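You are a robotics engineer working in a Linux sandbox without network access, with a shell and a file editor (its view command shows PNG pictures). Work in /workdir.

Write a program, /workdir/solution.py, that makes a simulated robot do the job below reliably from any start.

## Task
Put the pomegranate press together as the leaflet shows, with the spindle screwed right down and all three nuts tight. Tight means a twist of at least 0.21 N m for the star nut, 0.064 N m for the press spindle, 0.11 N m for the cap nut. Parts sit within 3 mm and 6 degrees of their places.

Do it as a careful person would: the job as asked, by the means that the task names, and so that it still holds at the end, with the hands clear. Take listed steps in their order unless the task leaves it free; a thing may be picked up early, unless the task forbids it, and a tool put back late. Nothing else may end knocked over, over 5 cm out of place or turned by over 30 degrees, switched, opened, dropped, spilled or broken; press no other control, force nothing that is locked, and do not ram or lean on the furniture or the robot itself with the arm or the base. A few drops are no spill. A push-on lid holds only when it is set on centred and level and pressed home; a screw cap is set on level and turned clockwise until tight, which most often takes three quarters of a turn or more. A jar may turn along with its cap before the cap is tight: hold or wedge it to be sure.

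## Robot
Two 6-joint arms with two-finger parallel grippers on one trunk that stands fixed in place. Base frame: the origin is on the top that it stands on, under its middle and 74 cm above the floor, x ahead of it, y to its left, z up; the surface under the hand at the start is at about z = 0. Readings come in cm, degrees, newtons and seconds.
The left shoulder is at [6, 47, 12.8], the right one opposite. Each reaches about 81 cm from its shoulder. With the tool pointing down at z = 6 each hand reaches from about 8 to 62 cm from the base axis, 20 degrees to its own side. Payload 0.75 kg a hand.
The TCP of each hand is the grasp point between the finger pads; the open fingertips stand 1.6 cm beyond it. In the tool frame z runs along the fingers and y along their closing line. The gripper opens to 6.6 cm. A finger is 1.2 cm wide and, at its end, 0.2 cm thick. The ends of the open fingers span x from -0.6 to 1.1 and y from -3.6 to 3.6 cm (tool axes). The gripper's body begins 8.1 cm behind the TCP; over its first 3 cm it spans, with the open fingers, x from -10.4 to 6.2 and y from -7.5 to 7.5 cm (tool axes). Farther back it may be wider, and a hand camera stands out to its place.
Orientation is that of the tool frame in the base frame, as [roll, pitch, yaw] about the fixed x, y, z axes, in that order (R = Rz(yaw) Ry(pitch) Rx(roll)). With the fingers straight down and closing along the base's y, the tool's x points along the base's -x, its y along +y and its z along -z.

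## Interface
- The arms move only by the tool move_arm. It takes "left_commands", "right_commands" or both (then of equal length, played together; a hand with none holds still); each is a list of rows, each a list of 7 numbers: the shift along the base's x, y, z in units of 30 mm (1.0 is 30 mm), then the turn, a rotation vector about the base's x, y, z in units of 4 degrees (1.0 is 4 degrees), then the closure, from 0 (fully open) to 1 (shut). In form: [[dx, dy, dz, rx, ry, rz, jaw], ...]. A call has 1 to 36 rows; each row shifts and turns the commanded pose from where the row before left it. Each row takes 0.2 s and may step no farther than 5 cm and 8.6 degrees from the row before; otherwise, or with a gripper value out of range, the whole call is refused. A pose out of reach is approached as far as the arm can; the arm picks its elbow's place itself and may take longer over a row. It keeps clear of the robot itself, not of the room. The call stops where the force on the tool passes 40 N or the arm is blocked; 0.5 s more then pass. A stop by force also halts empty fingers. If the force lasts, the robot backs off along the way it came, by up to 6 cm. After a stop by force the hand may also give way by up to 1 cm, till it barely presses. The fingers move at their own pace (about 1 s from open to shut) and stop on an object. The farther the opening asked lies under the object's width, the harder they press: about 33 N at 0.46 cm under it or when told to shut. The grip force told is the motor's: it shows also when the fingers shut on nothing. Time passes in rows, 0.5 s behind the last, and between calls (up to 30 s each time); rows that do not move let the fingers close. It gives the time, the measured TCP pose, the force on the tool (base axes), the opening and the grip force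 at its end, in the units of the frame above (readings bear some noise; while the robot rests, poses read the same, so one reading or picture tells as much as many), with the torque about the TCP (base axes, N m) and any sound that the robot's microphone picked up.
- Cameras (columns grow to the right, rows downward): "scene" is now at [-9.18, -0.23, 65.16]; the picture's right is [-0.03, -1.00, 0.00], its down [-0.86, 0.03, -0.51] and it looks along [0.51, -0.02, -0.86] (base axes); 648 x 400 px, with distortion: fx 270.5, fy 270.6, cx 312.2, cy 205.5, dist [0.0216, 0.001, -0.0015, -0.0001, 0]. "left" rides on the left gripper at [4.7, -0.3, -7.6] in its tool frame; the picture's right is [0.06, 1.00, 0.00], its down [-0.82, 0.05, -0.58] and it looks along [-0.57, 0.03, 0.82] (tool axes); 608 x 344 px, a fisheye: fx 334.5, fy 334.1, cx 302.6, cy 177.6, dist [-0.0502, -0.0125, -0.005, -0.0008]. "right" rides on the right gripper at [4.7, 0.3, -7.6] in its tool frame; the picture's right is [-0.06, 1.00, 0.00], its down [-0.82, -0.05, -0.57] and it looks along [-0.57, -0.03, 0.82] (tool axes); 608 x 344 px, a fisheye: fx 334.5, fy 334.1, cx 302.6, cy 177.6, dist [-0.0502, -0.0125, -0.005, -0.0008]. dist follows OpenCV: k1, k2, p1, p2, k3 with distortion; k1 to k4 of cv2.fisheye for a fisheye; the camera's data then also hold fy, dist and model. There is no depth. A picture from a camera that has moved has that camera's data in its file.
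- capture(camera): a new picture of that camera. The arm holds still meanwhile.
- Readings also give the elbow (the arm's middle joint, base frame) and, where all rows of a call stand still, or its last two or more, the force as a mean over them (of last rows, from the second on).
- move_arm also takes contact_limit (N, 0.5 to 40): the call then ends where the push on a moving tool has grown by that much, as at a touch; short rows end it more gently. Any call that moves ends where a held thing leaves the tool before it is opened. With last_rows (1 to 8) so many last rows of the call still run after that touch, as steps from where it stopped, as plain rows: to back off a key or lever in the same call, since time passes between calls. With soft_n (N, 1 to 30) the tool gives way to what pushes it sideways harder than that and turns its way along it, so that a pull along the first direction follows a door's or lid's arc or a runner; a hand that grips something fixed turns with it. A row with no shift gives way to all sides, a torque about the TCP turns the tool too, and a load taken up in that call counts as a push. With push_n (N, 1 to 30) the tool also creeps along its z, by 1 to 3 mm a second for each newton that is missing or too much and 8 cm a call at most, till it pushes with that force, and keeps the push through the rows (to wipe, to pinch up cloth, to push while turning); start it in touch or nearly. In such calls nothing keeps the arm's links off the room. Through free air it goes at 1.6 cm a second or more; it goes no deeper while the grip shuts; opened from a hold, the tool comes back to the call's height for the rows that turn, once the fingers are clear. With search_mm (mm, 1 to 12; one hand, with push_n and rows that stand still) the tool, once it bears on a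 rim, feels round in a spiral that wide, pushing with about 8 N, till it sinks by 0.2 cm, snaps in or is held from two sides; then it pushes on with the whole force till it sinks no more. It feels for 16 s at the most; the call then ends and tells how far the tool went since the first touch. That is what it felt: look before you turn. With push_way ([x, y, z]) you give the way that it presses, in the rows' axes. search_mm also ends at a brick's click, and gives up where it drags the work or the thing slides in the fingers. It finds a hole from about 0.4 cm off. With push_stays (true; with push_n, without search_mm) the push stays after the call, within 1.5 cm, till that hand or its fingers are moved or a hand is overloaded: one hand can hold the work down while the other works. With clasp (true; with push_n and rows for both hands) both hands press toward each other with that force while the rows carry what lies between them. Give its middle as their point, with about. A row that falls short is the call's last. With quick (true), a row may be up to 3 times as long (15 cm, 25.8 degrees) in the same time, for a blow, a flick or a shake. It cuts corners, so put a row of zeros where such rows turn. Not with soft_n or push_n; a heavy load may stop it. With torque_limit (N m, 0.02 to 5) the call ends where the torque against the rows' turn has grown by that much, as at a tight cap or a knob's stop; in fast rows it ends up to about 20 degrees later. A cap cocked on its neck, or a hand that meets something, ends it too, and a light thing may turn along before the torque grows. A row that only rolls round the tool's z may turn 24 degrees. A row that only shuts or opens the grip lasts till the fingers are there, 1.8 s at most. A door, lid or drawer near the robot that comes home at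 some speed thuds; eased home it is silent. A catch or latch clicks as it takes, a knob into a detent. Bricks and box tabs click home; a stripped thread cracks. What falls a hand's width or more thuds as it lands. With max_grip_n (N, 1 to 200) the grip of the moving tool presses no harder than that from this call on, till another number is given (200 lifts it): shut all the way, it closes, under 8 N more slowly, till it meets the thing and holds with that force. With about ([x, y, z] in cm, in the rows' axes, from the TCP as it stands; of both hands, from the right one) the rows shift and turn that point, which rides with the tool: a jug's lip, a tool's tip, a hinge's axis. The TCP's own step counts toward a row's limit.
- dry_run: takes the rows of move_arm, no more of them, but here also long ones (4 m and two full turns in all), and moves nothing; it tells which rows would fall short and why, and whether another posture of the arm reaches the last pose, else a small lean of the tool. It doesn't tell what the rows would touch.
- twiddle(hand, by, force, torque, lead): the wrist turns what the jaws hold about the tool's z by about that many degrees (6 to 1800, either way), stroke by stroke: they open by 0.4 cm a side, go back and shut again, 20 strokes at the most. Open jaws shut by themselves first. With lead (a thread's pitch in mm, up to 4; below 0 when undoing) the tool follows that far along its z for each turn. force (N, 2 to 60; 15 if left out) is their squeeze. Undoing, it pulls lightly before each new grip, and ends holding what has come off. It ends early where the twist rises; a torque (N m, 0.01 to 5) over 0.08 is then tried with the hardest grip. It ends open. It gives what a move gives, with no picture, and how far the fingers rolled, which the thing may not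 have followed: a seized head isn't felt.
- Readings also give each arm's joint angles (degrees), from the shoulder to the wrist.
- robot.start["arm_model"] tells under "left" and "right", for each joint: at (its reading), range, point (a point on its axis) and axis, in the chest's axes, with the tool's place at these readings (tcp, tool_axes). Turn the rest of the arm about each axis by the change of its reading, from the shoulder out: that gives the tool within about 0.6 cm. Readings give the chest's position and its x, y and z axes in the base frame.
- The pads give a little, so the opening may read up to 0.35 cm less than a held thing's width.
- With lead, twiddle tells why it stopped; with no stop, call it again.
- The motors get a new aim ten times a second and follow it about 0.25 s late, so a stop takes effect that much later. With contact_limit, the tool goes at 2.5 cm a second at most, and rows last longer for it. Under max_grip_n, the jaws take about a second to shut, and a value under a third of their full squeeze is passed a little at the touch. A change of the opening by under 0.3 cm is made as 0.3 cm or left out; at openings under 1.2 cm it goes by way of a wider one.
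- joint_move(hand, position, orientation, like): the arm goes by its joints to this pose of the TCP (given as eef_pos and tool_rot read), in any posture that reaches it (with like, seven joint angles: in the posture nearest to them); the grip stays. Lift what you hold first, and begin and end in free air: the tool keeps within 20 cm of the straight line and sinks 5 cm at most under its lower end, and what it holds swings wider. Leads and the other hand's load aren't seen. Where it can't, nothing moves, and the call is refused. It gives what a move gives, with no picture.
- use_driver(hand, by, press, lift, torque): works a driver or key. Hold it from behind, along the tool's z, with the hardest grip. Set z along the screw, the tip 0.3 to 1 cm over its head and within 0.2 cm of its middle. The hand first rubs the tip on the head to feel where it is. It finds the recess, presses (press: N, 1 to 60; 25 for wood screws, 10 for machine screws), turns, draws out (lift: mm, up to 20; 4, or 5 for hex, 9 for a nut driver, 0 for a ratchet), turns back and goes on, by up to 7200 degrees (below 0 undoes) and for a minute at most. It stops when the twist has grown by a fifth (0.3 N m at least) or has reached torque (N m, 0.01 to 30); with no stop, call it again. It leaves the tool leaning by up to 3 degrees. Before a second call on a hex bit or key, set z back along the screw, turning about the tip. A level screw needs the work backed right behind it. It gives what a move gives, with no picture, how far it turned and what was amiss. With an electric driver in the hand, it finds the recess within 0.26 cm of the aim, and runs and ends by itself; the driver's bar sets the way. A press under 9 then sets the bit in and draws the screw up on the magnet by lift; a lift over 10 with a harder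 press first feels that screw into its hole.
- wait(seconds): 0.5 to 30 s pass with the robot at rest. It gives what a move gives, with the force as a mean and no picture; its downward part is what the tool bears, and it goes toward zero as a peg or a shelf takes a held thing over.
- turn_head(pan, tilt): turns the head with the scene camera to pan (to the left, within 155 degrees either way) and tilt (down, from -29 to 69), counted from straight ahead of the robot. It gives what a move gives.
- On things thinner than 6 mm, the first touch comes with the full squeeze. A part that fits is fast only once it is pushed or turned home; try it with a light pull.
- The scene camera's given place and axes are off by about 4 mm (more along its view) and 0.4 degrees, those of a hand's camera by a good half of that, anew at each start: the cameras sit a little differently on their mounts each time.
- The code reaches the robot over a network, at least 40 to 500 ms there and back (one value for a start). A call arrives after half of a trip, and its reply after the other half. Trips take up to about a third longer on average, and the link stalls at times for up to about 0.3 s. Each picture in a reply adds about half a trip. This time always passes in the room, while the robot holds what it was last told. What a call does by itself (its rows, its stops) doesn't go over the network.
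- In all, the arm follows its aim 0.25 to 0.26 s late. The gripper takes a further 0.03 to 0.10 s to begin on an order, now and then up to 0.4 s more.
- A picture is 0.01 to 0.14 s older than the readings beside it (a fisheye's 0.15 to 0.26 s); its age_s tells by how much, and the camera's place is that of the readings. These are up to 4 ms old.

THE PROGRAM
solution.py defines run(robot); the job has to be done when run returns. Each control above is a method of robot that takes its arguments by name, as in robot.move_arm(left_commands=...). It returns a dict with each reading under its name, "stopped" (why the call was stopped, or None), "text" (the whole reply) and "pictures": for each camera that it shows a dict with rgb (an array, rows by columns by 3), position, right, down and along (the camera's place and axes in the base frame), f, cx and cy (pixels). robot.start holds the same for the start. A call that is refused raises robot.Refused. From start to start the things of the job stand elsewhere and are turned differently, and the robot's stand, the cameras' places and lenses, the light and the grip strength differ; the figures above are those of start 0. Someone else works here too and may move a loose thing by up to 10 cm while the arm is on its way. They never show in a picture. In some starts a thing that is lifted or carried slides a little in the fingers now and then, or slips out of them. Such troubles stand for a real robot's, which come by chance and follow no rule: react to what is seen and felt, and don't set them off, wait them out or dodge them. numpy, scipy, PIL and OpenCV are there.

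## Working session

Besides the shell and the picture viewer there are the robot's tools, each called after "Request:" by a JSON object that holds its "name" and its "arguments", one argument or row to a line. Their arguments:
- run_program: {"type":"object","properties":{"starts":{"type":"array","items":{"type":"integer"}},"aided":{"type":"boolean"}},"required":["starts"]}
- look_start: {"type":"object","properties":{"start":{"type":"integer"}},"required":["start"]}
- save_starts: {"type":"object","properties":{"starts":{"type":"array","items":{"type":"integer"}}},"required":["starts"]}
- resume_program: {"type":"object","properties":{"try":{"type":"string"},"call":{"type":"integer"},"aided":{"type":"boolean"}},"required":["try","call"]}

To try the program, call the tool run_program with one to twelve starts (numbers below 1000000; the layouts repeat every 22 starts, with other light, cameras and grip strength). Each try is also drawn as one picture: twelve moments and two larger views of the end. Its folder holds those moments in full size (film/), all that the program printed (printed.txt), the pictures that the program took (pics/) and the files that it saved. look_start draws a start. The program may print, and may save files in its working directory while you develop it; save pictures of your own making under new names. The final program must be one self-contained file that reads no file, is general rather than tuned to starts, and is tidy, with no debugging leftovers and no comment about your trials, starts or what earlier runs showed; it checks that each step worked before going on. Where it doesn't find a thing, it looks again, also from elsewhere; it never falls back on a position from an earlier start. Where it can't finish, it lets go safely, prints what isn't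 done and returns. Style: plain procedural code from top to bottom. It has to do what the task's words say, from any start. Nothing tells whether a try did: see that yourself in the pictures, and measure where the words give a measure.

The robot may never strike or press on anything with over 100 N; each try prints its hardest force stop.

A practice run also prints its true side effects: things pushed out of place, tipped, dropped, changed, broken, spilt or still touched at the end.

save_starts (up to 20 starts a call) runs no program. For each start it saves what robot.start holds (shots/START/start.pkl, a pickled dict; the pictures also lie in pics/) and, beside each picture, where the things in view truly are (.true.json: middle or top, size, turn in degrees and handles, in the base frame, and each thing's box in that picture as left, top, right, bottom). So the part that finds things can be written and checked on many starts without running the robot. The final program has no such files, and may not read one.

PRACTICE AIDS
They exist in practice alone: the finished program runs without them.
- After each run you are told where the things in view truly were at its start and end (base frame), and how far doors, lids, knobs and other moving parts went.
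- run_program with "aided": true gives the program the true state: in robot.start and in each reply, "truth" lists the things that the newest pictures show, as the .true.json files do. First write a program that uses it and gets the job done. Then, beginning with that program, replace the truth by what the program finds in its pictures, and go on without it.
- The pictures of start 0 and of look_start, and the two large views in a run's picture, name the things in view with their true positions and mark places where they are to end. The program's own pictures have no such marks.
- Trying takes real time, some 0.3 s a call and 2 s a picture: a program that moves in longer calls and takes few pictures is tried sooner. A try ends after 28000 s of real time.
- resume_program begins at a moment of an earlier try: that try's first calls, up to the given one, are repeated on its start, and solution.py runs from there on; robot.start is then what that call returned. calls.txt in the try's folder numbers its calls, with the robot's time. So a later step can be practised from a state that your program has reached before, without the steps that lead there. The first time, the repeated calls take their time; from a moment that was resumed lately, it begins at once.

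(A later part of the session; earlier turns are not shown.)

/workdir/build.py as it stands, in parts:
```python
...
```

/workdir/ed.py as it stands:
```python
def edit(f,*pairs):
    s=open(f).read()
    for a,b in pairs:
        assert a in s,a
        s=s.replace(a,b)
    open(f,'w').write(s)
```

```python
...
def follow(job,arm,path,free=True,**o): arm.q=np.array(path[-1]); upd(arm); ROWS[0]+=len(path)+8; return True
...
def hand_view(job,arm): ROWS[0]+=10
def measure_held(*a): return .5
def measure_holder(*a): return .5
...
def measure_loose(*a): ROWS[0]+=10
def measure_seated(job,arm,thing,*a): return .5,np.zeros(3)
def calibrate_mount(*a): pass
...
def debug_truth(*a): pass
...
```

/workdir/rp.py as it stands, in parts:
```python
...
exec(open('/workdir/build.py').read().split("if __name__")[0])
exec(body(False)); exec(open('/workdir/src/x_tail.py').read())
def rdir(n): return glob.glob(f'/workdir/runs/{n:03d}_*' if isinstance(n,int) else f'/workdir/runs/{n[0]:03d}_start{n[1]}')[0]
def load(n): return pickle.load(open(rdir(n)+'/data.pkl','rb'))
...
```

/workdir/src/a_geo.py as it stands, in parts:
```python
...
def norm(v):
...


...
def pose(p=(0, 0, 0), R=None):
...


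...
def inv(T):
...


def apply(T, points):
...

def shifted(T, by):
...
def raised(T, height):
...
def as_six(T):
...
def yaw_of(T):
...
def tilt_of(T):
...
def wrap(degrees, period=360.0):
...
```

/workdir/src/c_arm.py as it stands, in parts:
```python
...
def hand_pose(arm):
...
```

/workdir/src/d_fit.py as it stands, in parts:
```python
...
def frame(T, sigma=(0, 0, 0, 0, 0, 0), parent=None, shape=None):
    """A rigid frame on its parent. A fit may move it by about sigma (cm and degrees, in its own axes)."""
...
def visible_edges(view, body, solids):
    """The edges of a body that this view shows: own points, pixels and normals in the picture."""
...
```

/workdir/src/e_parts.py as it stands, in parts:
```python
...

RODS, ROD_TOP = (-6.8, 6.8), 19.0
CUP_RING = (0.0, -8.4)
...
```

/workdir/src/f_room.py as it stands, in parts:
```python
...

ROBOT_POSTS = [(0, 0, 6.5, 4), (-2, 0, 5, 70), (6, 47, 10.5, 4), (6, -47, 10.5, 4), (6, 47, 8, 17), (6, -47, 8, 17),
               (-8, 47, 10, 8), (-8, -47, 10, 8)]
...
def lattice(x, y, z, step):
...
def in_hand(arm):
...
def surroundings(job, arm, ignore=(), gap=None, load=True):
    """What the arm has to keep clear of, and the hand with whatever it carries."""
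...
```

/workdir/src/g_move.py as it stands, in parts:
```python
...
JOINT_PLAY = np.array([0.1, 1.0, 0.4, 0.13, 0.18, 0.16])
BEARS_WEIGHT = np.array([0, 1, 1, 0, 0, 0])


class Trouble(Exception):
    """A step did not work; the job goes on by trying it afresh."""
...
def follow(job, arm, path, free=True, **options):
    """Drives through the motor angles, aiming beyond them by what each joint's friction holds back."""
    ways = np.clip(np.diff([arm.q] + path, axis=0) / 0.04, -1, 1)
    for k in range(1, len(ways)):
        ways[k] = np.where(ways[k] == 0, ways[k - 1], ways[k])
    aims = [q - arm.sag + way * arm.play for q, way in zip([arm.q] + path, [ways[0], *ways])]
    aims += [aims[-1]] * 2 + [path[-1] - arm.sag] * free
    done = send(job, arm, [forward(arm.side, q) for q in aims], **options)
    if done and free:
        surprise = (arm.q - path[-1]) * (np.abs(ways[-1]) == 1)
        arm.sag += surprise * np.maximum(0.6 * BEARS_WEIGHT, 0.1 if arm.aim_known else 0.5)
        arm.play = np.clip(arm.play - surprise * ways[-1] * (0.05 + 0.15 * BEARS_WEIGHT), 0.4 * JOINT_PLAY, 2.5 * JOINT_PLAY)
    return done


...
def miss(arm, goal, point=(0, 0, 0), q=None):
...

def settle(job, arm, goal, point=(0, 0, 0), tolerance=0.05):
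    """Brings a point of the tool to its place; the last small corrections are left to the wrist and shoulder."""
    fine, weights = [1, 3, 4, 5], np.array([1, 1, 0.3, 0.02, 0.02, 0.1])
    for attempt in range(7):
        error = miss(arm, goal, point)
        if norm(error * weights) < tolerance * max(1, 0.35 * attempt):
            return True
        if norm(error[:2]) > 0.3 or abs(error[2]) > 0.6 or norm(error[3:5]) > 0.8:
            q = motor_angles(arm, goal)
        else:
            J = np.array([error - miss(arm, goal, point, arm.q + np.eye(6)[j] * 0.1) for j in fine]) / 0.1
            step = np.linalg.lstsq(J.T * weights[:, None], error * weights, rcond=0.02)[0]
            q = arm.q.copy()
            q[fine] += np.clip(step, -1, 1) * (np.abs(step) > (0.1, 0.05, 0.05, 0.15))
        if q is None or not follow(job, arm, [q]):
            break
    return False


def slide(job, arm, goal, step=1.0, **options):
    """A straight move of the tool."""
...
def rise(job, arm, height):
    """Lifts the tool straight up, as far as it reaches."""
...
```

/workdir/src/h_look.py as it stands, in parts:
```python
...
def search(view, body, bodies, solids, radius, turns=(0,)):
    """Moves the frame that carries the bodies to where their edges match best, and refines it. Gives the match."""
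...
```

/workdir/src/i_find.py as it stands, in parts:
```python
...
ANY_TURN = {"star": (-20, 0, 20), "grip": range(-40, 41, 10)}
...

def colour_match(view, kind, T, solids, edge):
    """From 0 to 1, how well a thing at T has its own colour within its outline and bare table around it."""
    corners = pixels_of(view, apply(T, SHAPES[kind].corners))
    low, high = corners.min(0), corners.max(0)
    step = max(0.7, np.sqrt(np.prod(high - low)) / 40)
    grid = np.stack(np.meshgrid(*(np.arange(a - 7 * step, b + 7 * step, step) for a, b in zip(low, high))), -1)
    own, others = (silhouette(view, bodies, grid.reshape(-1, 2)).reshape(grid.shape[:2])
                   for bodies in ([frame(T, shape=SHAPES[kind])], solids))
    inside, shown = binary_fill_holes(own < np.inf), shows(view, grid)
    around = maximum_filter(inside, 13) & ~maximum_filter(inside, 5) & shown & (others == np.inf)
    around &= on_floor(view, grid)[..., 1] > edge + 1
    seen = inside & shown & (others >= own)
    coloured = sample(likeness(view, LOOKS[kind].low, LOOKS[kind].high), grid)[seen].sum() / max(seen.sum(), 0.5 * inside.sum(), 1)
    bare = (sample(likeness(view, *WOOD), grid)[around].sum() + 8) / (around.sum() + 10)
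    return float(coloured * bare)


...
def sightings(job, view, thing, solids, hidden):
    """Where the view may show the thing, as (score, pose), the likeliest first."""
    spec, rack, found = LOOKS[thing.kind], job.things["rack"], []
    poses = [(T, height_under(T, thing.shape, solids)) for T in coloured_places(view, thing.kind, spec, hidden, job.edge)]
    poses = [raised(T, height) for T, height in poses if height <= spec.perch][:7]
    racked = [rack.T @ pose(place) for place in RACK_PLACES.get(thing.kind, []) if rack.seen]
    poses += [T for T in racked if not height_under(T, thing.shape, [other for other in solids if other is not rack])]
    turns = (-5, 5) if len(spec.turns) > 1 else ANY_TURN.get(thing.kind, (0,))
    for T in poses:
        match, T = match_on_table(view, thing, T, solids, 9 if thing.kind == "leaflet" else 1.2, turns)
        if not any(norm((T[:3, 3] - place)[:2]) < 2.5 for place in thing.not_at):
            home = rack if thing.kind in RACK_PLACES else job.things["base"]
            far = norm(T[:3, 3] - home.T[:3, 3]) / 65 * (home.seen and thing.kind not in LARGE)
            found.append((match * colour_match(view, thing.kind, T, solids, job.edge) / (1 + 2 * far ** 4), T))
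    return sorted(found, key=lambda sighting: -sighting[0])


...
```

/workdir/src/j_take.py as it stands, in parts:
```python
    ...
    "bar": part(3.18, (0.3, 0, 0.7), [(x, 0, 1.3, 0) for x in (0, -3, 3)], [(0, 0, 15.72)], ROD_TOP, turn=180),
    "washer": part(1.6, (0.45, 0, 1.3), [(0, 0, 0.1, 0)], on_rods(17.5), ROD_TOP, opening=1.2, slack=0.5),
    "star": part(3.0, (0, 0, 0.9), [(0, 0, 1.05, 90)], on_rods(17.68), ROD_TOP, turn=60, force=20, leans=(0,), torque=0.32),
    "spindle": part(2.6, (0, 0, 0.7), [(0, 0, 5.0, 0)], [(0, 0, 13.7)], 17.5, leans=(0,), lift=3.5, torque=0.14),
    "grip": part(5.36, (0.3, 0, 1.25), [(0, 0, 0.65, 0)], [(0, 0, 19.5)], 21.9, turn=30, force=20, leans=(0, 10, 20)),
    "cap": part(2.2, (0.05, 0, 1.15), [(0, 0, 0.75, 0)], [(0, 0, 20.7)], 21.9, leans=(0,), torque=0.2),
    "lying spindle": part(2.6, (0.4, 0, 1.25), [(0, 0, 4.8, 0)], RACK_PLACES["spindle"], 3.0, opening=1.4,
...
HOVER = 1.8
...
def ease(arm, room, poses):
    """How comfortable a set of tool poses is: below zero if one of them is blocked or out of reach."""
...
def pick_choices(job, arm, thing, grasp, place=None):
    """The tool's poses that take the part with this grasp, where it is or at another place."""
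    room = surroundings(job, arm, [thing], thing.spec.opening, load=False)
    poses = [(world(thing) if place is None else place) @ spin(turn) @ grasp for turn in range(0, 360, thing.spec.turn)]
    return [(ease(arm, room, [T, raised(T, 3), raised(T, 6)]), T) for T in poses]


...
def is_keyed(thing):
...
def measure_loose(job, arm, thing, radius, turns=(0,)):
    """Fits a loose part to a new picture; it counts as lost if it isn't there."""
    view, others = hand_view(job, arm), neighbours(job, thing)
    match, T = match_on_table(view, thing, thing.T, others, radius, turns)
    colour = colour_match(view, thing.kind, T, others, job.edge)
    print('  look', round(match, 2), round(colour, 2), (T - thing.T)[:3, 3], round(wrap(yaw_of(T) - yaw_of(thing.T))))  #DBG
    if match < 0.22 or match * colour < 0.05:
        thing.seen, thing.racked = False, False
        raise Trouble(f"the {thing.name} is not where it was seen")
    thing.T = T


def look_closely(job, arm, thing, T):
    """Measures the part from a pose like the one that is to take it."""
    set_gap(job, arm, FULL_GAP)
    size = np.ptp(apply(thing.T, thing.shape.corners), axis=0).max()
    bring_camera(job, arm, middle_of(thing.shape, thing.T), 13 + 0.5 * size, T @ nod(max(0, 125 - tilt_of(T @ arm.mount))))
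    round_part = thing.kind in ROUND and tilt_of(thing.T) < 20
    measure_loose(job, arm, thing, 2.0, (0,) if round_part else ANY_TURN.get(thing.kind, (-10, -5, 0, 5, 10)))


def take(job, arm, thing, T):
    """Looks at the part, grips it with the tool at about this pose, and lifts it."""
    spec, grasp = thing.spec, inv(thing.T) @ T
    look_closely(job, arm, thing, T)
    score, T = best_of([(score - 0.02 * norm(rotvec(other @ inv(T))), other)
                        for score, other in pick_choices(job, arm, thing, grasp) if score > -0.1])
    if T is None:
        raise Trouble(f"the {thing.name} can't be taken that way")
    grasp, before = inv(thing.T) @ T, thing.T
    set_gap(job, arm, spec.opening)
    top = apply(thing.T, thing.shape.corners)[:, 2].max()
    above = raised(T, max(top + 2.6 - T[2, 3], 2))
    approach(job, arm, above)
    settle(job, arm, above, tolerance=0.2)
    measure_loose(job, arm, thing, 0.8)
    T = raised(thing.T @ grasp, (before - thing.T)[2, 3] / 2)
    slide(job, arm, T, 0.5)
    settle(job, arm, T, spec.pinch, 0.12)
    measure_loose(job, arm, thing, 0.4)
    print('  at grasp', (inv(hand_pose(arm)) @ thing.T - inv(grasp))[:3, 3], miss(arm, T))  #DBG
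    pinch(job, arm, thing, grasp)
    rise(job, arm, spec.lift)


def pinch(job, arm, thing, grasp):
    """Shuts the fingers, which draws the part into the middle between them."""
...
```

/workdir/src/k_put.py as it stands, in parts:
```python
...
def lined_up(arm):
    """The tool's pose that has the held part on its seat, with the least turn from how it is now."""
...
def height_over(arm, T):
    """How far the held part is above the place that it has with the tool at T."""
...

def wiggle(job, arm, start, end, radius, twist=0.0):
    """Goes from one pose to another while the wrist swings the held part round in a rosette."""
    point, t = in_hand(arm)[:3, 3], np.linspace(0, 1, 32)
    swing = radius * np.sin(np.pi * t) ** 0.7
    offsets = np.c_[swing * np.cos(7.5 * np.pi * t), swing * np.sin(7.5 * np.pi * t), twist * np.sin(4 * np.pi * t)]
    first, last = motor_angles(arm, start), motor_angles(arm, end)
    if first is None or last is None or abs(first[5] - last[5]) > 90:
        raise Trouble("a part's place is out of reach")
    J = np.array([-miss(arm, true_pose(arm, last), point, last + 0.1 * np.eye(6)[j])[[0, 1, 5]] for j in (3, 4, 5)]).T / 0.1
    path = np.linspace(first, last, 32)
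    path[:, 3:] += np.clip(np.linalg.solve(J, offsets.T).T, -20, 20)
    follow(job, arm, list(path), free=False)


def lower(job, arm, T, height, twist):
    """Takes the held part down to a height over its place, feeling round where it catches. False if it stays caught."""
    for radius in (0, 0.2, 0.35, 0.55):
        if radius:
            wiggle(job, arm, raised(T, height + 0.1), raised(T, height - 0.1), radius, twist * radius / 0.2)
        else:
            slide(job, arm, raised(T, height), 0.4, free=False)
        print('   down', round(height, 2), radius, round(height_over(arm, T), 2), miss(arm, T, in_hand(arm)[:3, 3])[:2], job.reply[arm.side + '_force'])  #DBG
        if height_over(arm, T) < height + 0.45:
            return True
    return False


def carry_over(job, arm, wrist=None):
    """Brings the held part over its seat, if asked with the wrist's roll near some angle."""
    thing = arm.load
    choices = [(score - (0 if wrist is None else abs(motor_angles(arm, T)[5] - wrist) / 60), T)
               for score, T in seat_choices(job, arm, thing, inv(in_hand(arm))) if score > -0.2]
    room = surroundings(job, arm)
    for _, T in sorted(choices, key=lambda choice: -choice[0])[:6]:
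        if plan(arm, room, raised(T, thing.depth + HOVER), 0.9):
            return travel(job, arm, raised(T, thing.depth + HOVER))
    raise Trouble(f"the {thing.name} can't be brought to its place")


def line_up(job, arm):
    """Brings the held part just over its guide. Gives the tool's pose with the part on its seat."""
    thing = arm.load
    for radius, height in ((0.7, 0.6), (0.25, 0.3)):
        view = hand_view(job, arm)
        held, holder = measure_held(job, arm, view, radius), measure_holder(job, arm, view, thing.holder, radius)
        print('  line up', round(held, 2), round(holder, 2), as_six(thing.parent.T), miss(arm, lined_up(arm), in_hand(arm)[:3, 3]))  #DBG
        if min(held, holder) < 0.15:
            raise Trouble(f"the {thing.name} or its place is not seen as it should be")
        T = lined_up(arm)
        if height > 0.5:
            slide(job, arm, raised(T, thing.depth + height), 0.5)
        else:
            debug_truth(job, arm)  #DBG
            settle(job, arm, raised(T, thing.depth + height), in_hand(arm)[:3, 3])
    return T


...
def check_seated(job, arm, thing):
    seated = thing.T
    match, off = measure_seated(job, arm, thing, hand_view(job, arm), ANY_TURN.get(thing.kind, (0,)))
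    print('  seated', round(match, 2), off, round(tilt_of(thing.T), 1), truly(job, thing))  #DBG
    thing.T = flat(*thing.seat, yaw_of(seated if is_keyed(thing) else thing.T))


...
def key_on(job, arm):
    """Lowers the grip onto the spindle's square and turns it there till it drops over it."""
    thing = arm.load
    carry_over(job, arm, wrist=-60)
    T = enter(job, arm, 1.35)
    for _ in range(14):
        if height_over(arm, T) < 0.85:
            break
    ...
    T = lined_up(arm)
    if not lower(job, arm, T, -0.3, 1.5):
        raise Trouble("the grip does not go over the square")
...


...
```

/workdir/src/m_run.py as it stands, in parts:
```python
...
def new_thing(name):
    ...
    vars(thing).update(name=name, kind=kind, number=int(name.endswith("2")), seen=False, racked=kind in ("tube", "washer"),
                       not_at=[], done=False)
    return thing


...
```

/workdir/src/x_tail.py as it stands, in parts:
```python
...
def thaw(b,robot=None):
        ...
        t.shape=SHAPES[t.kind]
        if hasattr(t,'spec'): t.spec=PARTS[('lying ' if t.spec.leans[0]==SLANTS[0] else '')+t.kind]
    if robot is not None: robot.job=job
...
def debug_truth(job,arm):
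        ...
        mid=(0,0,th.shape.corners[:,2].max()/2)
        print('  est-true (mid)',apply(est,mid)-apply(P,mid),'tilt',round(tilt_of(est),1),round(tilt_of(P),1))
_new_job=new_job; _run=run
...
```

```bash
cd /workdir && python - <<'E'
from ed import edit
edit('src/f_room.py',("(6, 47, 10.5, 4), (6, -47, 10.5, 4), (6, 47, 8, 17), (6, -47, 8, 17),","(6, 47, 11.3, 15), (6, -47, 11.3, 15), (6, 47, 8, 18), (6, -47, 8, 18),"))
edit('src/g_move.py',("""    ways = np.clip(np.diff([arm.q] + path, axis=0) / 0.04, -1, 1)
    for k in range(1, len(ways)):
        ways[k] = np.where(ways[k] == 0, ways[k - 1], ways[k])
""","""    ways = [np.zeros(6)]
    for step in np.diff([arm.q] + path, axis=0):
        ways.append(np.clip(ways[-1] + step / 0.04, -1, 1))
"""),("zip([arm.q] + path, [ways[0], *ways])","zip([arm.q] + path, [ways[1], *ways[1:]])"),
('''def settle(job, arm, goal, point=(0, 0, 0), tolerance=0.05):
    """Brings a point of the tool to its place; the last small corrections are left to the wrist and shoulder."""
    fine, weights = [1, 3, 4, 5], np.array([1, 1, 0.3, 0.02, 0.02, 0.1])
''','''def fine_step(arm, goal, point):
    """The turns of the shoulder and the wrist that bring a point of the tool to its place nearby.

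    The friction of the waist and the elbow would throw the point sideways, so they rest."""
    fine, step = [1, 3, 4, 5], np.zeros(6)
    for _ in range(2):
        error = miss(arm, goal, point, arm.q + step)
        J = np.array([error - miss(arm, goal, point, arm.q + step + np.eye(6)[j] * 0.1) for j in fine]) / 0.1
        step[fine] += np.linalg.lstsq(J.T * MISS_WEIGHTS[:, None], error * MISS_WEIGHTS, rcond=0.02)[0]
    return step


def settle(job, arm, goal, point=(0, 0, 0), tolerance=0.05):
    """Brings a point of the tool to its place."""
'''),("norm(error * weights) <","norm(error * MISS_WEIGHTS) <"),
("""            J = np.array([error - miss(arm, goal, point, arm.q + np.eye(6)[j] * 0.1) for j in fine]) / 0.1
            step = np.linalg.lstsq(J.T * weights[:, None], error * weights, rcond=0.02)[0]
            q = arm.q.copy()
            q[fine] += np.clip(step, -1, 1) * (np.abs(step) > (0.1, 0.05, 0.05, 0.15))
""","""            step = fine_step(arm, goal, point)
            q = arm.q + np.clip(step, -1, 1) * (np.abs(step) > (0, 0.1, 0, 0.05, 0.05, 0.15))
"""),("BEARS_WEIGHT = np.array([0, 1, 1, 0, 0, 0])\n","BEARS_WEIGHT = np.array([0, 1, 1, 0, 0, 0])\nMISS_WEIGHTS = np.array([1, 1, 0.3, 0.02, 0.02, 0.1])\n"))
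edit('src/i_find.py',('''def colour_match(view, kind, T, solids, edge):
    """From 0 to 1, how well a thing at T has its own colour within its outline and bare table around it."""
''','''def colour_match(view, kind, T, solids, edge):
    """From 0 to 1, how well a thing at T has its own colour within its outline and bare table around it.

    A standing tube mirrors its surroundings and has no colour of its own."""
    if kind == "tube" and tilt_of(T) < 20:
        return 0.9
'''),("< 2.5 for place in thing.not_at","< 1.2 for place in thing.not_at"))
edit('src/j_take.py',("""    return [(ease(arm, room, [T, raised(T, 3), raised(T, 6)]), T) for T in poses]""",
"""    failures = lambda T: sum(norm(as_six(inv(T) @ failed) / (3, 3, 3, 25, 25, 40)) < 1 for failed in thing.failed)
    return [(ease(arm, room, [T, raised(T, 3), raised(T, 6)]) * 0.5 ** failures(T), T) for T in poses]"""),
("""    if match < 0.22 or match * colour < 0.05:
        thing.seen, thing.racked = False, False
""","""    if match < (0.19 if radius > 1 else 0.12) or match * colour < 0.03:
        thing.not_at.append(thing.T[:3, 3])
        thing.seen, thing.racked = False, thing.racked and len(thing.not_at) < 2
"""),("measure_loose(job, arm, thing, 2.0, (0,)","measure_loose(job, arm, thing, 2.8, (0,)"),
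("""    spec, grasp = thing.spec, inv(thing.T) @ T
    look_closely""","""    spec, grasp = thing.spec, inv(thing.T) @ T
    chosen = T
    look_closely"""),
("""        raise Trouble(f"the {thing.name} can't be taken that way")
    grasp, before""","""        raise Trouble(f"the {thing.name} can't be taken that way")
    thing.failed.append(T)
    grasp, before"""),("    chosen = T\n",""),
("""    pinch(job, arm, thing, grasp)
""","""    if norm(miss(arm, T, spec.pinch)[:3]) > 0.6:
        raise Trouble(f"the hand does not get to the {thing.name}")
    pinch(job, arm, thing, grasp)
    thing.failed.pop()
    thing.not_at.clear()
"""),
("opening=1.2, slack=0.5)","opening=1.2, slack=1.1)"),("turn=30, force=20, leans=(0, 10, 20))","turn=30, force=20, leans=(0,))"))
edit('src/m_run.py',("not_at=[], done=False","not_at=[], failed=[], done=False"))
edit('src/e_parts.py',("RODS, ROD_TOP = (-6.8, 6.8), 19.0","RODS, ROD_TOP, THREAD_END = (-6.8, 6.8), 19.0, 17.3"))
s=open('src/k_put.py').read()
a=s.index('def wiggle'); b=s.index('def carry_over')
s=s[:a]+'''def wiggle(job, arm, start, end, radius, twist=0.0):
    """Goes from one pose to another close by while the wrist swings the held part round in a rosette."""
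    point, t = in_hand(arm)[:3, 3], np.linspace(0, 1, 32)
    swing = radius * np.sin(np.pi * t) ** 0.7
    offsets = np.c_[swing * np.cos(7.5 * np.pi * t), swing * np.sin(7.5 * np.pi * t), twist * np.sin(4 * np.pi * t)]
    J = np.array([-miss(arm, hand_pose(arm), point, arm.q + 0.1 * np.eye(6)[j])[[0, 1, 5]] for j in (3, 4, 5)]).T / 0.1
    path = arm.q + np.linspace(fine_step(arm, start, point), fine_step(arm, end, point), 32)
    path[:, 3:] += np.clip(np.linalg.solve(J, offsets.T).T, -20, 20)
    follow(job, arm, list(path), free=False)


def lower(job, arm, T, height, first_radius=0.0):
    """Takes the held part down to a height over its place, feeling round where it catches. False if it stays caught."""
    for radius in (first_radius, 0.22, 0.35, 0.55):
        if radius:
            twist = is_keyed(arm.load) * 7 * radius
            wiggle(job, arm, raised(T, height_over(arm, T) - 0.05), raised(T, height), radius, twist)
        else:
            slide(job, arm, raised(T, height), 0.4, free=False)
        print('   down', round(height, 2), radius, round(height_over(arm, T), 2), miss(arm, T, in_hand(arm)[:3, 3])[:2], job.reply[arm.side + '_force'])  #DBG
        if height_over(arm, T) < max(height, -0.05) + 0.45:
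            return True
    return False


'''+s[b:]
a=s.index('def line_up'); b=s.index('def measure_seated')
s=s[:a]+'''def look_past_load(job, arm, view):
    """A picture from a little aside, where the held part hides less of its holder."""
    holder, here, room = arm.load.holder, hand_pose(arm), surroundings(job, arm)
    shifts = [shift for shift in lattice((-9, 9), (-9, 9), (0, 0), 3) if ease(arm, room, [shifted(here, shift)]) > 0.5]
    shown = lambda shift: len(visible_edges(view, frame(shifted(holder.T, -shift), shape=holder.shape), [arm.load]).index)
    slide(job, arm, shifted(here, max(shifts, key=lambda shift: shown(shift) - 5 * norm(shift), default=0)))
    return hand_view(job, arm)


def line_up(job, arm):
    """Brings the held part just over its guide. Gives the tool's pose with the part on its seat."""
    thing = arm.load
    hides_holder = thing.kind == "pan"
    view = hand_view(job, arm)
    held = measure_held(job, arm, view, 0.7)
    holder = measure_holder(job, arm, look_past_load(job, arm, view) if hides_holder else view, thing.holder, 0.8)
    print('  line up', round(held, 2), round(holder, 2), as_six(thing.parent.T))  #DBG
    if min(held, holder) < 0.15:
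        raise Trouble(f"the {thing.name} or its place is not seen as it should be")
    if hides_holder:
        slide(job, arm, raised(lined_up(arm), thing.depth + HOVER))
    slide(job, arm, raised(lined_up(arm), thing.depth + 0.6), 0.5)
    view = hand_view(job, arm)
    measure_held(job, arm, view, 0.25)
    if not hides_holder:
        measure_holder(job, arm, view, thing.holder, 0.25)
    debug_truth(job, arm)  #DBG
    T = lined_up(arm)
    settle(job, arm, raised(T, thing.depth + 0.3), in_hand(arm)[:3, 3])
    return T


def stages(thing, down_to):
    """Heights over the seat by which the part is lowered, each with the swing that eases it past an edge there."""
    last, steps = down_to - 0.3, [(thing.depth - 0.7, 0.13)]
    if thing.spec.entry == ROD_TOP:
        steps += [(THREAD_END + 0.3 - thing.seat[2], 0), (THREAD_END - 0.6 - thing.seat[2], 0.16)]
    steps += [(height, 0) for height in np.arange(steps[-1][0] - 1.6, last + 0.5, -1.6)]
    steps = [step for step in steps if step[0] > last + 0.05]
    return steps + [(last, 0 if steps else 0.13)]


def enter(job, arm, down_to):
    """Threads the held part onto its guide and lowers it to this height over its seat. Gives the seated pose."""
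    thing = arm.load
    for _ in range(3):
        T = line_up(job, arm)
        if all(lower(job, arm, T, *stage) for stage in stages(thing, down_to)):
            return T
        rise(job, arm, thing.depth + HOVER - height_over(arm, T))
    raise Trouble(f"the {thing.name} does not go into its place")


'''+s[b:]
s=s.replace("lower(job, arm, T, -0.3, 1.5)","lower(job, arm, T, -0.3)")
s=s.replace("""    match, off = measure_seated(job, arm, thing, hand_view(job, arm), ANY_TURN.get(thing.kind, (0,)))
    print('  seated', round(match, 2), off,""","""    view = hand_view(job, arm)
    match, off = measure_seated(job, arm, thing, view, ANY_TURN.get(thing.kind, (0,)))
    print('  seated', round(match, 2), off,""")
open('src/k_put.py','w').write(s)
edit('src/x_tail.py',("print('  est-true (mid)',apply(est,mid)-apply(P,mid),'tilt',round(tilt_of(est),1),round(tilt_of(P),1))","print('  est-true (mid)',apply(est,mid)-apply(P,mid),'tilt',round(tilt_of(est),1),round(tilt_of(P),1),'yaw',round(wrap(yaw_of(est)-yaw_of(P),180),1) if is_keyed(th) else '')"),
("        if hasattr(t,'spec'): t.spec","        vars(t).setdefault('failed',[])\n        if hasattr(t,'spec'): t.spec"),
("NAMES={","np.set_printoptions(legacy='1.25')\nNAMES={"))
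edit('ghost.py',("def measure_held(*a)","def look_past_load(*a): pass\ndef measure_held(*a)"))
E
sed -n '/^def key_on/,$p' src/k_put.py | head -5; sh both.sh ghost.py
```

```text
def key_on(job, arm):
    """Lowers the grip onto the spindle's square and turns it there till it drops over it."""
    thing = arm.load
    carry_over(job, arm, wrist=-60)
    T = enter(job, arm, 1.35)
0 18 1429 ['pan -9 l2.41 ', 'plunger -9 l2.0 ', 'spindle 0.13 2.68 r1.82 ', 'grip -9 r1.52 ']
1 14 1402 ['pan -0.02 l2.64 ', 'disc -9 l2.41 ', 'spindle 0.22 2.68 r1.96 ']
2 12 1281 ['grip -9 r1.43 ']
3 15 1362 ['plunger -9 l2.0 ', 'spindle -9 2.68 r2.18 ', 'grip -9 r1.77 ']
4 11 1257 ['pan -9 l2.85 ']
5 13 1299 ['pan -0.6 l2.23 ', 'spindle 0.81 2.68 ', 'grip -9 r1.74 ']
6 12 1265 ['pan -0.8 l2.88 ']
7 12 1332 ['disc -9 l2.41 ', 'DRAG', 'grip -9 r1.4 ']
8 14 1374 ['disc -9 l2.41 ', 'basket -9 l3.0 ', 'plunger -9 l2.0 ']
9 16 1222 ['spindle 0.1 2.68 r0.25 ']
10 11 1269 ['pan -9 l2.88 ', 'disc -9 l2.41 ']
11 16 1415 ['pan -9 l2.88 ', 'star 1 -9 r1.68 ', 'spindle -9 2.68 r2.39 ', 'grip -9 r1.43 ']
12 13 1338 ['pan -9 l2.5 ', 'DRAG', 'washer 1 0.24 r-9 ', 'grip -9 r1.43 ']
13 15 1488 ['pan -9 l2.59 ', 'disc -9 l2.41 ', 'plunger -9 l2.0 ', 'DRAG', 'spindle -9 2.68 r2.67 ']
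14 12 1303 ['pan -0.01 l2.52 ', 'grip -9 r1.63 ']
15 15 1418 ['pan -9 l2.85 ', 'disc -9 l2.41 ', 'plunger -9 l2.0 ', 'DRAG', 'cap -9 r1.37 ']
16 16 1446 ['pan -0.01 l2.5 ', 'disc -9 l2.41 ', 'plunger -9 l2.0 ', 'DRAG', 'grip 0.07 r2.16 ']
17 17 1369 ['pan -0.54 l2.88 ', 'disc -9 l2.41 ', 'star 2 -9 r1.31 ', 'cap -9 r1.77 ']
18 14 1416 ['pan -9 l2.7 ', 'disc -9 l2.41 ', 'DRAG', 'grip -9 r1.42 ']
19 12 1339 ['pan -9 l2.27 ', 'disc -9 l2.41 ']
20 13 1381 ['pan -9 l1.57 ', 'disc -9 l2.41 ', 'DRAG']
21 12 1313 ['disc -9 l2.41 ', 'cap -9 r1.02 ']
```

```bash
cd /workdir && python - <<'E'
from ed import edit
edit('src/j_take.py',("[(0, 0, 5.0, 0)], [(0, 0, 13.7)]","[(0, 0, 5.3, 0)], [(0, 0, 13.7)]"),("[(0, 0, 0.75, 0)], [(0, 0, 20.7)]","[(0, 0, 0.85, 0)], [(0, 0, 20.7)]"))
E
cat > lg.py <<'E'
import sys,glob,re
# lg.py RUN START FROM TO [drop-regex]
f=glob.glob(f'runs/{int(sys.argv[1]):03d}_start{sys.argv[2]}/log.txt')[0]; on=sys.argv[3]=='-'
drop=sys.argv[5] if len(sys.argv)>5 else r'survey|at grasp'
for l in open(f):
    if not on and re.search(sys.argv[3],l): on=True
    elif on and len(sys.argv)>4 and re.search(sys.argv[4],l): print(l[:100].rstrip()); break
    if on and not re.search(drop,l): print(re.sub(r' +',' ',l.rstrip()).replace('[ ','[').replace(' ]',']')[:170])
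E
python build.py dev
```

```text
(no output)
```

Request:
{"name": "run_program", "arguments": {
  "starts": [66,68,70,73,75,76,81,83],
  "aided": true
}}

```text
start 66: the program ran to its end; ended at 1903 s after 1011 calls; force stops 1, the hardest at 40 N; side effects: none; picture: runs/021_start66/film.png
truly, at the start (base frame, cm): press base middle [27.1, -10.0, 9.5], turned -90.0 degrees; juice cup middle [42.8, -11.2, 2.0], turned 121.0 degrees; seed catcher middle [11.7, -17.1, 1.0], turned 45.0 degrees; juice pan middle [37.4, 13.6, 0.8], turned 110.0 degrees; drain disc middle [12.8, -6.9, 0.6], turned -10.0 degrees; press basket middle [17.8, 7.4, 2.8], turned 115.0 degrees; press plunger middle [20.3, 29.2, 2.9], turned 85.0 degrees; spacer tube middle [41.5, -24.5, 5.3], turned -90.0 degrees; spacer tube middle [41.5, -29.5, 5.3], turned -90.0 degrees; crossbar middle [44.0, -52.0, 0.9], turned -2.0 degrees; washer middle [41.5, -40.3, 1.7], turned -90.0 degrees; washer middle [41.5, -44.9, 1.7], turned -90.0 degrees; hand grip middle [21.9, -46.6, 0.6], turned -102.0 degrees; star nut middle [40.6, -18.2, 0.9], turned 133.0 degrees; star nut middle [35.2, -32.5, 0.9], turned 90.0 degrees; press spindle middle [45.8, -38.2, 1.3], turned 1.0 degrees
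truly, at the end (base frame, cm): press base middle [24.5, -9.1, 9.5], turned -124.0 degrees; juice cup middle [20.4, -6.3, 3.4], turned -78.0 degrees; seed catcher middle [20.4, -6.3, 4.7], turned 55.0 degrees; juice pan middle [26.0, -10.2, 7.0], turned -124.0 degrees; press basket middle [27.4, -11.1, 9.4], turned 62.0 degrees; press plunger middle [27.6, -11.1, 10.7], turned -101.0 degrees; spacer tube middle [31.2, -5.4, 11.2], turned 33.0 degrees; spacer tube middle [23.5, -16.6, 11.2], turned -145.0 degrees; crossbar middle [27.3, -10.9, 16.7], turned 55.0 degrees; washer middle [23.5, -16.6, 17.7], turned 93.0 degrees; hand grip middle [21.9, -46.6, 0.6], turned -102.0 degrees; star nut middle [20.3, -25.7, 0.9], turned 87.0 degrees; star nut middle [31.1, -5.4, 18.6], turned -105.0 degrees; press spindle middle [42.4, -37.5, 2.1], turned -37.0 degrees; cap nut middle [31.1, -43.6, 0.9], turned 41.0 degrees; tasting pick middle [40.3, 53.4, 4.3], turned -90.0 degrees
['== star 2 call 976 shot 122 t=1822.7'] ['Trouble: spindle slipped out of the fingers.', "Trouble: the spindle can't be taken.", "Trouble: the spindle can't be taken.", "Trouble: the spindle can't be taken.", "Trouble: the spindle can't be taken.", "Trouble: the spindle can't be taken.", 'Not fitted: spindle, grip, cap.']

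start 68: the program ran to its end; ended at 1738 s after 755 calls; force stops 0; side effects: none; picture: runs/021_start68/film.png
truly, at the start (base frame, cm): press base middle [23.4, -28.4, 9.5], turned -125.0 degrees; juice cup middle [21.9, -52.0, 2.0], turned -32.0 degrees; seed catcher middle [2.4, -61.2, 1.0], turned 163.0 degrees; juice pan middle [35.4, 5.2, 0.8], turned 84.0 degrees; drain disc middle [20.9, -10.5, 0.6], turned 21.0 degrees; press basket middle [10.1, -6.5, 2.8], turned 51.0 degrees; press plunger middle [14.6, 4.4, 2.9], turned -51.0 degrees; spacer tube middle [41.5, -44.5, 5.3], turned -90.0 degrees; spacer tube middle [41.5, -49.5, 5.3], turned -90.0 degrees; crossbar middle [30.1, -51.4, 0.9], turned -92.0 degrees; washer middle [41.4, -60.3, 1.7], turned -90.0 degrees; washer middle [41.4, -64.9, 1.7], turned -90.0 degrees; hand grip middle [4.1, -32.1, 0.6], turned -118.0 degrees; star nut middle [39.2, -34.6, 0.9], turned 61.0 degrees; star nut middle [35.2, -52.5, 0.9], turned 90.0 degrees; press spindle middle [49.2, -46.9, 1.3], turned -19.0 degrees
truly, at the end (base frame, cm): press base middle [23.6, -28.7, 9.5], turned -128.0 degrees; juice cup middle [19.6, -25.5, 3.4], turned 35.0 degrees; seed catcher middle [19.6, -25.5, 4.7], turned -13.0 degrees; juice pan middle [25.0, -29.8, 7.0], turned -128.0 degrees; press basket middle [26.1, -30.6, 9.4], turned 135.0 degrees; press plunger middle [26.3, -30.5, 10.7], turned 31.0 degrees; spacer tube middle [30.5, -25.4, 11.2], turned -61.0 degrees; spacer tube middle [22.1, -36.1, 11.2], turned -105.0 degrees; crossbar middle [26.2, -30.8, 16.7], turned 52.0 degrees; washer middle [22.1, -36.1, 17.6], turned 157.0 degrees; hand grip middle [4.1, -32.1, 0.6],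 turned -118.0 degrees; star nut middle [30.5, -25.4, 18.6], turned 121.0 degrees; star nut middle [22.1, -36.1, 18.6], turned -144.0 degrees; press spindle middle [15.5, -19.7, 1.3], turned 1.0 degrees; cap nut middle [24.8, -62.3, 0.9], turned -118.0 degrees; serving slate middle [26.9, 54.0, 1.7], turned -90.0 degrees
['== stood call 634 shot 114 t=1398.2'] ['Trouble: the pan is not where it was seen.', 'Trouble: the spindle does not take the thread.', 'Trouble: the spindle is not where it was seen.', 'Trouble: the spindle is not where it was seen.', 'Trouble: the spindle is not where it was seen.', 'Trouble: the spindle is not where it was seen.', 'Trouble: the spindle is not where it was seen.', 'Not fitted: spindle, grip, cap.']

start 70: the program ran to its end; ended at 2714 s after 1343 calls; force stops 0; side effects: none; picture: runs/021_start70/film.png
truly, at the start (base frame, cm): press base middle [32.6, -15.2, 9.5], turned -92.0 degrees; juice cup middle [46.7, -14.3, 2.0], turned 2.0 degrees; seed catcher middle [24.6, -48.4, 1.0], turned -151.0 degrees; juice pan middle [43.1, 9.3, 0.8], turned -92.0 degrees; drain disc middle [22.9, 1.6, 0.6], turned 164.0 degrees; press basket middle [17.1, -11.4, 2.8], turned 79.0 degrees; press plunger middle [18.7, 19.1, 2.9], turned -30.0 degrees; spacer tube middle [46.5, -29.5, 5.3], turned -90.0 degrees; spacer tube middle [46.5, -34.5, 5.3], turned -90.0 degrees; crossbar middle [34.0, -39.1, 0.9], turned -95.0 degrees; washer middle [46.5, -45.3, 1.7], turned -90.0 degrees; washer middle [46.5, -49.9, 1.7], turned -90.0 degrees; hand grip middle [22.9, -37.0, 0.6], turned 144.0 degrees; star nut middle [39.8, -30.4, 0.9], turned 88.0 degrees; star nut middle [39.9, -36.3, 0.9], turned 97.0 degrees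; press spindle middle [56.6, -45.1, 1.3], turned -55.0 degrees
truly, at the end (base frame, cm): press base middle [30.7, -16.5, 9.5], turned -116.0 degrees; juice cup middle [26.2, -14.3, 3.4], turned 171.0 degrees; seed catcher middle [26.3, -14.3, 4.7], turned -26.0 degrees; juice pan middle [32.3, -17.3, 7.0], turned -116.0 degrees; drain disc middle [33.7, -18.0, 7.2], turned -105.0 degrees; press basket middle [33.8, -18.0, 9.4], turned -115.0 degrees; press plunger middle [33.8, -18.1, 10.7], turned -99.0 degrees; spacer tube middle [36.7, -11.9, 11.2], turned -76.0 degrees; spacer tube middle [30.7, -24.1, 11.2], turned 93.0 degrees; crossbar middle [33.7, -17.9, 16.7], turned -116.0 degrees; hand grip middle [22.9, -37.0, 0.6], turned 144.0 degrees; star nut middle [36.7, -11.8, 18.6], turned -42.0 degrees; star nut middle [30.8, -24.1, 18.9], turned -39.0 degrees; press spindle middle [56.6, -45.1, 1.3], turned -55.0 degrees; cap nut middle [33.6, -51.1, 0.9], turned 158.0 degrees; glazed scallop middle [27.4, 47.2, 1.4], turned 90.0 degrees
['== star 1 call 731 shot 103 t=1329.8'] ['Trouble: the star 2 does not get tight.', 'Trouble: the star 2 is not where it was seen.', "Trouble: the star 2 can't be taken.", "Trouble: the star 2 can't be taken.", "Trouble: the star 2 can't be taken.", "Trouble: the star 2 can't be taken.", 'Not fitted: star 2, spindle, grip, cap.']

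start 73: the program ran to its end; ended at 2010 s after 852 calls; force stops 0; side effects: none; picture: runs/021_start73/film.png
truly, at the start (base frame, cm): press base middle [37.0, -16.0, 9.5], turned -96.0 degrees; juice cup middle [17.8, -18.9, 2.0], turned 110.0 degrees; seed catcher middle [55.4, -50.4, 1.0], turned 155.0 degrees; juice pan middle [36.5, 6.9, 0.8], turned -83.0 degrees; drain disc middle [32.3, 25.3, 0.6], turned -68.0 degrees; press basket middle [14.0, -2.9, 2.8], turned -93.0 degrees; press plunger middle [23.1, 14.9, 2.9], turned 174.0 degrees; spacer tube middle [46.5, -29.5, 5.3], turned -90.0 degrees; spacer tube middle [46.5, -34.5, 5.3], turned -90.0 degrees; crossbar middle [27.7, -40.8, 0.9], turned -104.0 degrees; washer middle [46.5, -45.3, 1.7], turned -90.0 degrees; washer middle [46.5, -49.9, 1.7], turned -90.0 degrees; hand grip middle [7.5, -33.2, 0.6], turned 90.0 degrees; star nut middle [51.3, -21.3, 0.9], turned 78.0 degrees; star nut middle [37.5, -40.9, 0.9], turned 110.0 degrees; press spindle middle [55.7, -35.4, 1.3], turned -59.0 degrees
truly, at the end (base frame, cm): press base middle [36.6, -16.5, 9.5], turned -97.0 degrees; juice cup middle [31.7, -15.8, 3.4], turned 29.0 degrees; seed catcher middle [31.7, -15.9, 4.7], turned -141.0 degrees; juice pan middle [38.5, -16.6, 7.0], turned -97.0 degrees; drain disc middle [40.1, -16.8, 7.2], turned -124.0 degrees; press basket middle [40.2, -16.8, 9.4], turned 155.0 degrees; press plunger middle [40.3, -16.8, 10.7], turned 138.0 degrees; spacer tube middle [40.9, -10.1, 11.2], turned -102.0 degrees; spacer tube middle [39.2, -23.6, 11.2], turned -163.0 degrees; crossbar middle [40.0, -16.9, 16.7], turned 82.0 degrees; washer middle [39.2, -23.6,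 17.6], turned 7.0 degrees; hand grip middle [7.5, -33.2, 0.6], turned 90.0 degrees; star nut middle [40.9, -10.1, 18.6], turned -49.0 degrees; star nut middle [39.2, -23.6, 18.6], turned 145.0 degrees; press spindle middle [40.0, -16.9, 17.9], turned 121.0 degrees; cap nut middle [34.4, -46.5, 0.9], turned -167.0 degrees
['== spindle call 804 shot 144 t=1844.2'] ['Trouble: the spindle or its place is not seen as it should be.', "Trouble: the grip can't be taken that way.", "Trouble: the grip can't be taken that way.", "Trouble: the grip can't be taken that way.", "Trouble: the grip can't be taken that way.", "Trouble: the grip can't be taken that way.", "Trouble: the grip can't be taken that way.", 'Not fitted: grip, cap.']

start 75: the program ran to its end; ended at 1255 s after 587 calls; force stops 0; side effects: none; picture: runs/021_start75/film.png
truly, at the start (base frame, cm): press base middle [32.8, -13.4, 9.5], turned -98.0 degrees; juice cup middle [51.1, -22.0, 2.0], turned -1.0 degrees; seed catcher middle [16.5, -26.9, 1.0], turned -78.0 degrees; juice pan middle [36.3, 9.2, 0.8], turned 5.0 degrees; drain disc middle [22.6, 2.0, 0.6], turned -3.0 degrees; press basket middle [17.3, 17.6, 2.8], turned -143.0 degrees; press plunger middle [14.5, -9.7, 2.9], turned -85.0 degrees; spacer tube middle [48.0, -31.0, 5.3], turned -90.0 degrees; spacer tube middle [48.0, -36.0, 5.3], turned -90.0 degrees; crossbar middle [29.1, -44.2, 0.9], turned 53.0 degrees; hand grip middle [6.3, -25.0, 0.6], turned 102.0 degrees; star nut middle [38.0, -28.5, 0.9], turned 69.0 degrees; star nut middle [39.6, -38.2, 0.9], turned 32.0 degrees; press spindle middle [50.7, -41.0, 2.1], turned -94.0 degrees; cap nut middle [29.5, -55.3, 0.9], turned 35.0 degrees;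 tasting pick middle [45.3, 48.4, 4.3], turned -90.0 degrees
truly, at the end (base frame, cm): press base middle [32.7, -13.2, 9.5], turned -99.0 degrees; juice cup middle [27.8, -12.4, 3.4], turned -38.0 degrees; seed catcher middle [27.7, -12.4, 4.7], turned -83.0 degrees; juice pan middle [34.5, -13.5, 7.0], turned -99.0 degrees; press basket middle [36.1, -13.8, 9.4], turned 134.0 degrees; press plunger middle [36.2, -13.8, 10.7], turned 147.0 degrees; spacer tube middle [37.1, -7.1, 11.2], turned -77.0 degrees; spacer tube middle [35.0, -20.4, 11.2], turned -121.0 degrees; crossbar middle [36.1, -13.7, 16.7], turned -99.0 degrees; hand grip middle [6.3, -25.0, 0.6], turned 102.0 degrees; star nut middle [37.1, -7.0, 18.6], turned 86.0 degrees; star nut middle [35.0, -20.5, 18.6], turned 132.0 degrees; press spindle middle [50.5, -41.0, 2.1], turned -170.0 degrees; cap nut middle [29.5, -55.3, 0.9], turned 35.0 degrees; glazed scallop middle [27.4, 47.2, 1.4], turned 90.0 degrees; oil cruet middle [21.0, -66.0, 3.8], turned -90.0 degrees
['== star 2 call 572 shot 106 t=1220.5'] ["Trouble: the spindle can't be taken that way.", "Trouble: the spindle can't be taken.", "Trouble: the spindle can't be taken.", "Trouble: the spindle can't be taken.", "Trouble: the spindle can't be taken.", "Trouble: the spindle can't be taken.", 'Not fitted: spindle, grip, cap.']

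start 76: the program ran to its end; ended at 2075 s after 929 calls; force stops 0; side effects: none; picture: runs/021_start76/film.png
truly, at the start (base frame, cm): press base middle [21.0, -9.5, 9.5], turned -67.0 degrees; juice cup middle [25.4, -40.5, 2.0], turned 153.0 degrees; seed catcher middle [19.5, -27.7, 1.0], turned 82.0 degrees; juice pan middle [43.4, 17.3, 0.8], turned -92.0 degrees; drain disc middle [21.0, 20.0, 0.6], turned 6.0 degrees; press basket middle [38.9, -2.3, 2.8], turned 124.0 degrees; press plunger middle [29.5, 12.2, 2.9], turned 54.0 degrees; spacer tube middle [46.5, -29.5, 5.3], turned -90.0 degrees; spacer tube middle [46.5, -34.5, 5.3], turned -90.0 degrees; crossbar middle [58.8, -40.0, 0.9], turned -75.0 degrees; washer middle [46.5, -45.3, 1.7], turned -90.0 degrees; hand grip middle [38.1, -28.3, 0.6], turned -166.0 degrees; star nut middle [40.0, -14.7, 0.9], turned -98.0 degrees; star nut middle [38.5, -35.7, 0.9], turned 113.0 degrees; press spindle middle [46.5, -40.0, 4.9], turned -90.0 degrees; cap nut middle [31.0, -46.9, 0.9], turned 119.0 degrees
truly, at the end (base frame, cm): press base middle [20.9, -10.0, 9.5], turned -70.0 degrees; juice cup middle [16.3, -11.7, 3.4], turned -5.0 degrees; seed catcher middle [16.2, -11.6, 4.7], turned 30.0 degrees; juice pan middle [22.9, -9.6, 7.0], turned -52.0 degrees; drain disc middle [24.1, -8.6, 7.2], turned 69.0 degrees; press basket middle [24.1, -8.6, 9.4], turned -42.0 degrees; press plunger middle [24.0, -8.5, 10.7], turned 48.0 degrees; spacer tube middle [21.7, -2.4, 11.2], turned 118.0 degrees; spacer tube middle [26.6, -15.2, 10.7], turned -14.0 degrees; crossbar middle [24.1, -8.7, 16.7], turned 110.0 degrees; hand grip middle [24.1, -8.7, 20.4], turned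 -101.0 degrees; star nut middle [26.5, -15.2, 18.6], turned -32.0 degrees; star nut middle [21.8, -2.5, 18.6], turned 150.0 degrees; cap nut middle [24.2, -8.7, 21.9], turned -135.0 degrees; glazed scallop middle [27.4, 47.2, 1.4], turned 90.0 degrees; oil cruet middle [21.0, -66.0, 3.8], turned -90.0 degrees
['== cap call 928 shot 153 t=2067.0'] ['The press is put together.']

start 81: the program ran to its end; ended at 1691 s after 751 calls; force stops 0; side effects: none; picture: runs/021_start81/film.png
truly, at the start (base frame, cm): press base middle [27.9, -6.2, 9.5], turned -103.0 degrees; juice cup middle [42.6, -3.3, 2.0], turned -5.0 degrees; seed catcher middle [19.3, -25.4, 1.0], turned -88.0 degrees; juice pan middle [36.7, 18.0, 0.8], turned 66.0 degrees; drain disc middle [18.8, 18.1, 0.6], turned -51.0 degrees; press basket middle [12.0, 7.5, 2.8], turned -173.0 degrees; press plunger middle [19.3, 30.7, 2.9], turned 76.0 degrees; spacer tube middle [41.5, -24.5, 5.3], turned -90.0 degrees; spacer tube middle [41.5, -29.5, 5.3], turned -90.0 degrees; crossbar middle [52.4, -28.7, 0.9], turned -81.0 degrees; washer middle [41.4, -40.3, 1.7], turned -90.0 degrees; washer middle [41.4, -44.9, 1.7], turned -90.0 degrees; hand grip middle [23.6, -49.9, 0.6], turned -51.0 degrees; star nut middle [30.5, -28.9, 0.9], turned 112.0 degrees; star nut middle [33.0, -35.0, 0.9], turned -15.0 degrees; press spindle middle [41.4, -35.0, 4.9], turned -90.0 degrees
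truly, at the end (base frame, cm): press base middle [27.1, -9.3, 9.5], turned -112.0 degrees; juice cup middle [22.5, -7.3, 3.4], turned -48.0 degrees; seed catcher middle [22.4, -7.4, 4.7], turned 45.0 degrees; juice pan middle [28.9, -9.9, 7.0], turned -112.0 degrees; press basket middle [30.3, -10.4, 9.4], turned -80.0 degrees; press plunger middle [30.3, -10.3, 10.7], turned -127.0 degrees; spacer tube middle [32.8, -4.3, 11.2], turned 75.0 degrees; spacer tube middle [27.7, -16.8, 11.2], turned 89.0 degrees; crossbar middle [30.2, -10.6, 16.7], turned -113.0 degrees; hand grip middle [23.6, -49.9, 0.6], turned -51.0 degrees; star nut middle [32.8, -4.3, 18.6], turned 155.0 degrees; star nut middle [27.6, -16.9, 18.6], turned -147.0 degrees; press spindle middle [9.1, -10.9, 1.3], turned -101.0 degrees; cap nut middle [16.2, -38.6, 0.9], turned -33.0 degrees; tasting pick middle [40.3, 53.4, 4.3], turned -90.0 degrees; tasting pick middle [40.3, 48.9, 4.3], turned -90.0 degrees
['== star 2 call 678 shot 128 t=1483.3'] ['Trouble: the spindle does not take the thread.', 'Trouble: the spindle is not where it was seen.', 'Trouble: the spindle is not where it was seen.', "Trouble: the spindle can't be taken.", "Trouble: the spindle can't be taken.", "Trouble: the spindle can't be taken.", 'Not fitted: spindle, grip, cap.']

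start 83: the program ran to its end; ended at 2197 s after 925 calls; force stops 0; side effects: none; picture: runs/021_start83/film.png
truly, at the start (base frame, cm): press base middle [32.1, -15.0, 9.5], turned -90.0 degrees; juice cup middle [55.1, -22.6, 2.0], turned 33.0 degrees; seed catcher middle [45.5, -18.4, 1.0], turned 102.0 degrees; juice pan middle [36.6, 8.6, 0.8], turned 53.0 degrees; drain disc middle [37.7, 29.1, 0.6], turned 152.0 degrees; press basket middle [14.1, -7.4, 2.8], turned 9.0 degrees; press plunger middle [17.8, 7.1, 2.9], turned -91.0 degrees; spacer tube middle [50.7, -30.2, 5.3], turned -96.0 degrees; spacer tube middle [50.2, -35.2, 5.3], turned -96.0 degrees; crossbar middle [34.8, -39.5, 0.9], turned -88.0 degrees; washer middle [49.0, -46.0, 1.7], turned -96.0 degrees; hand grip middle [22.6, -32.5, 0.6], turned -131.0 degrees; star nut middle [41.7, -31.8, 0.9], turned 79.0 degrees; star nut middle [35.7, -27.8, 0.9], turned 95.0 degrees; press spindle middle [49.6, -40.7, 4.9], turned -96.0 degrees; cap nut middle [14.0, -32.7, 0.9], turned -106.0 degrees
truly, at the end (base frame, cm): press base middle [32.1, -15.0, 9.5], turned -89.0 degrees; juice cup middle [27.1, -15.0, 3.4], turned -102.0 degrees; seed catcher middle [27.0, -15.1, 4.7], turned -22.0 degrees; juice pan middle [33.9, -14.9, 7.0], turned -90.0 degrees; drain disc middle [35.4, -14.9, 7.2], turned -161.0 degrees; press basket middle [35.4, -14.9, 9.4], turned 72.0 degrees; press plunger middle [35.4, -14.9, 10.7], turned -91.0 degrees; spacer tube middle [35.4, -8.2, 11.2], turned 68.0 degrees; spacer tube middle [35.5, -21.7, 11.2], turned 172.0 degrees; crossbar middle [35.5, -14.9, 16.7], turned -89.0 degrees; hand grip middle [25.9, -53.3, 0.6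], turned -163.0 degrees; star nut middle [35.4, -8.1, 18.6], turned 68.0 degrees; star nut middle [35.5, -21.7, 18.6], turned 14.0 degrees; press spindle middle [35.5, -14.9, 17.9], turned -88.0 degrees; cap nut middle [14.0, -32.7, 0.9], turned -106.0 degrees; glazed scallop middle [27.4, 47.2, 1.4], turned 90.0 degrees
['== spindle call 816 shot 140 t=1849.7'] ['Trouble: the catcher is not where it was seen.', 'Trouble: the grip does not go into its place.', 'Trouble: the grip is not where it was seen.', 'Trouble: the grip is not where it was seen.', 'Trouble: the grip is not where it was seen.', 'Trouble: the grip is not where it was seen.', 'Trouble: the grip is not where it was seen.', 'Not fitted: grip, cap.']
```

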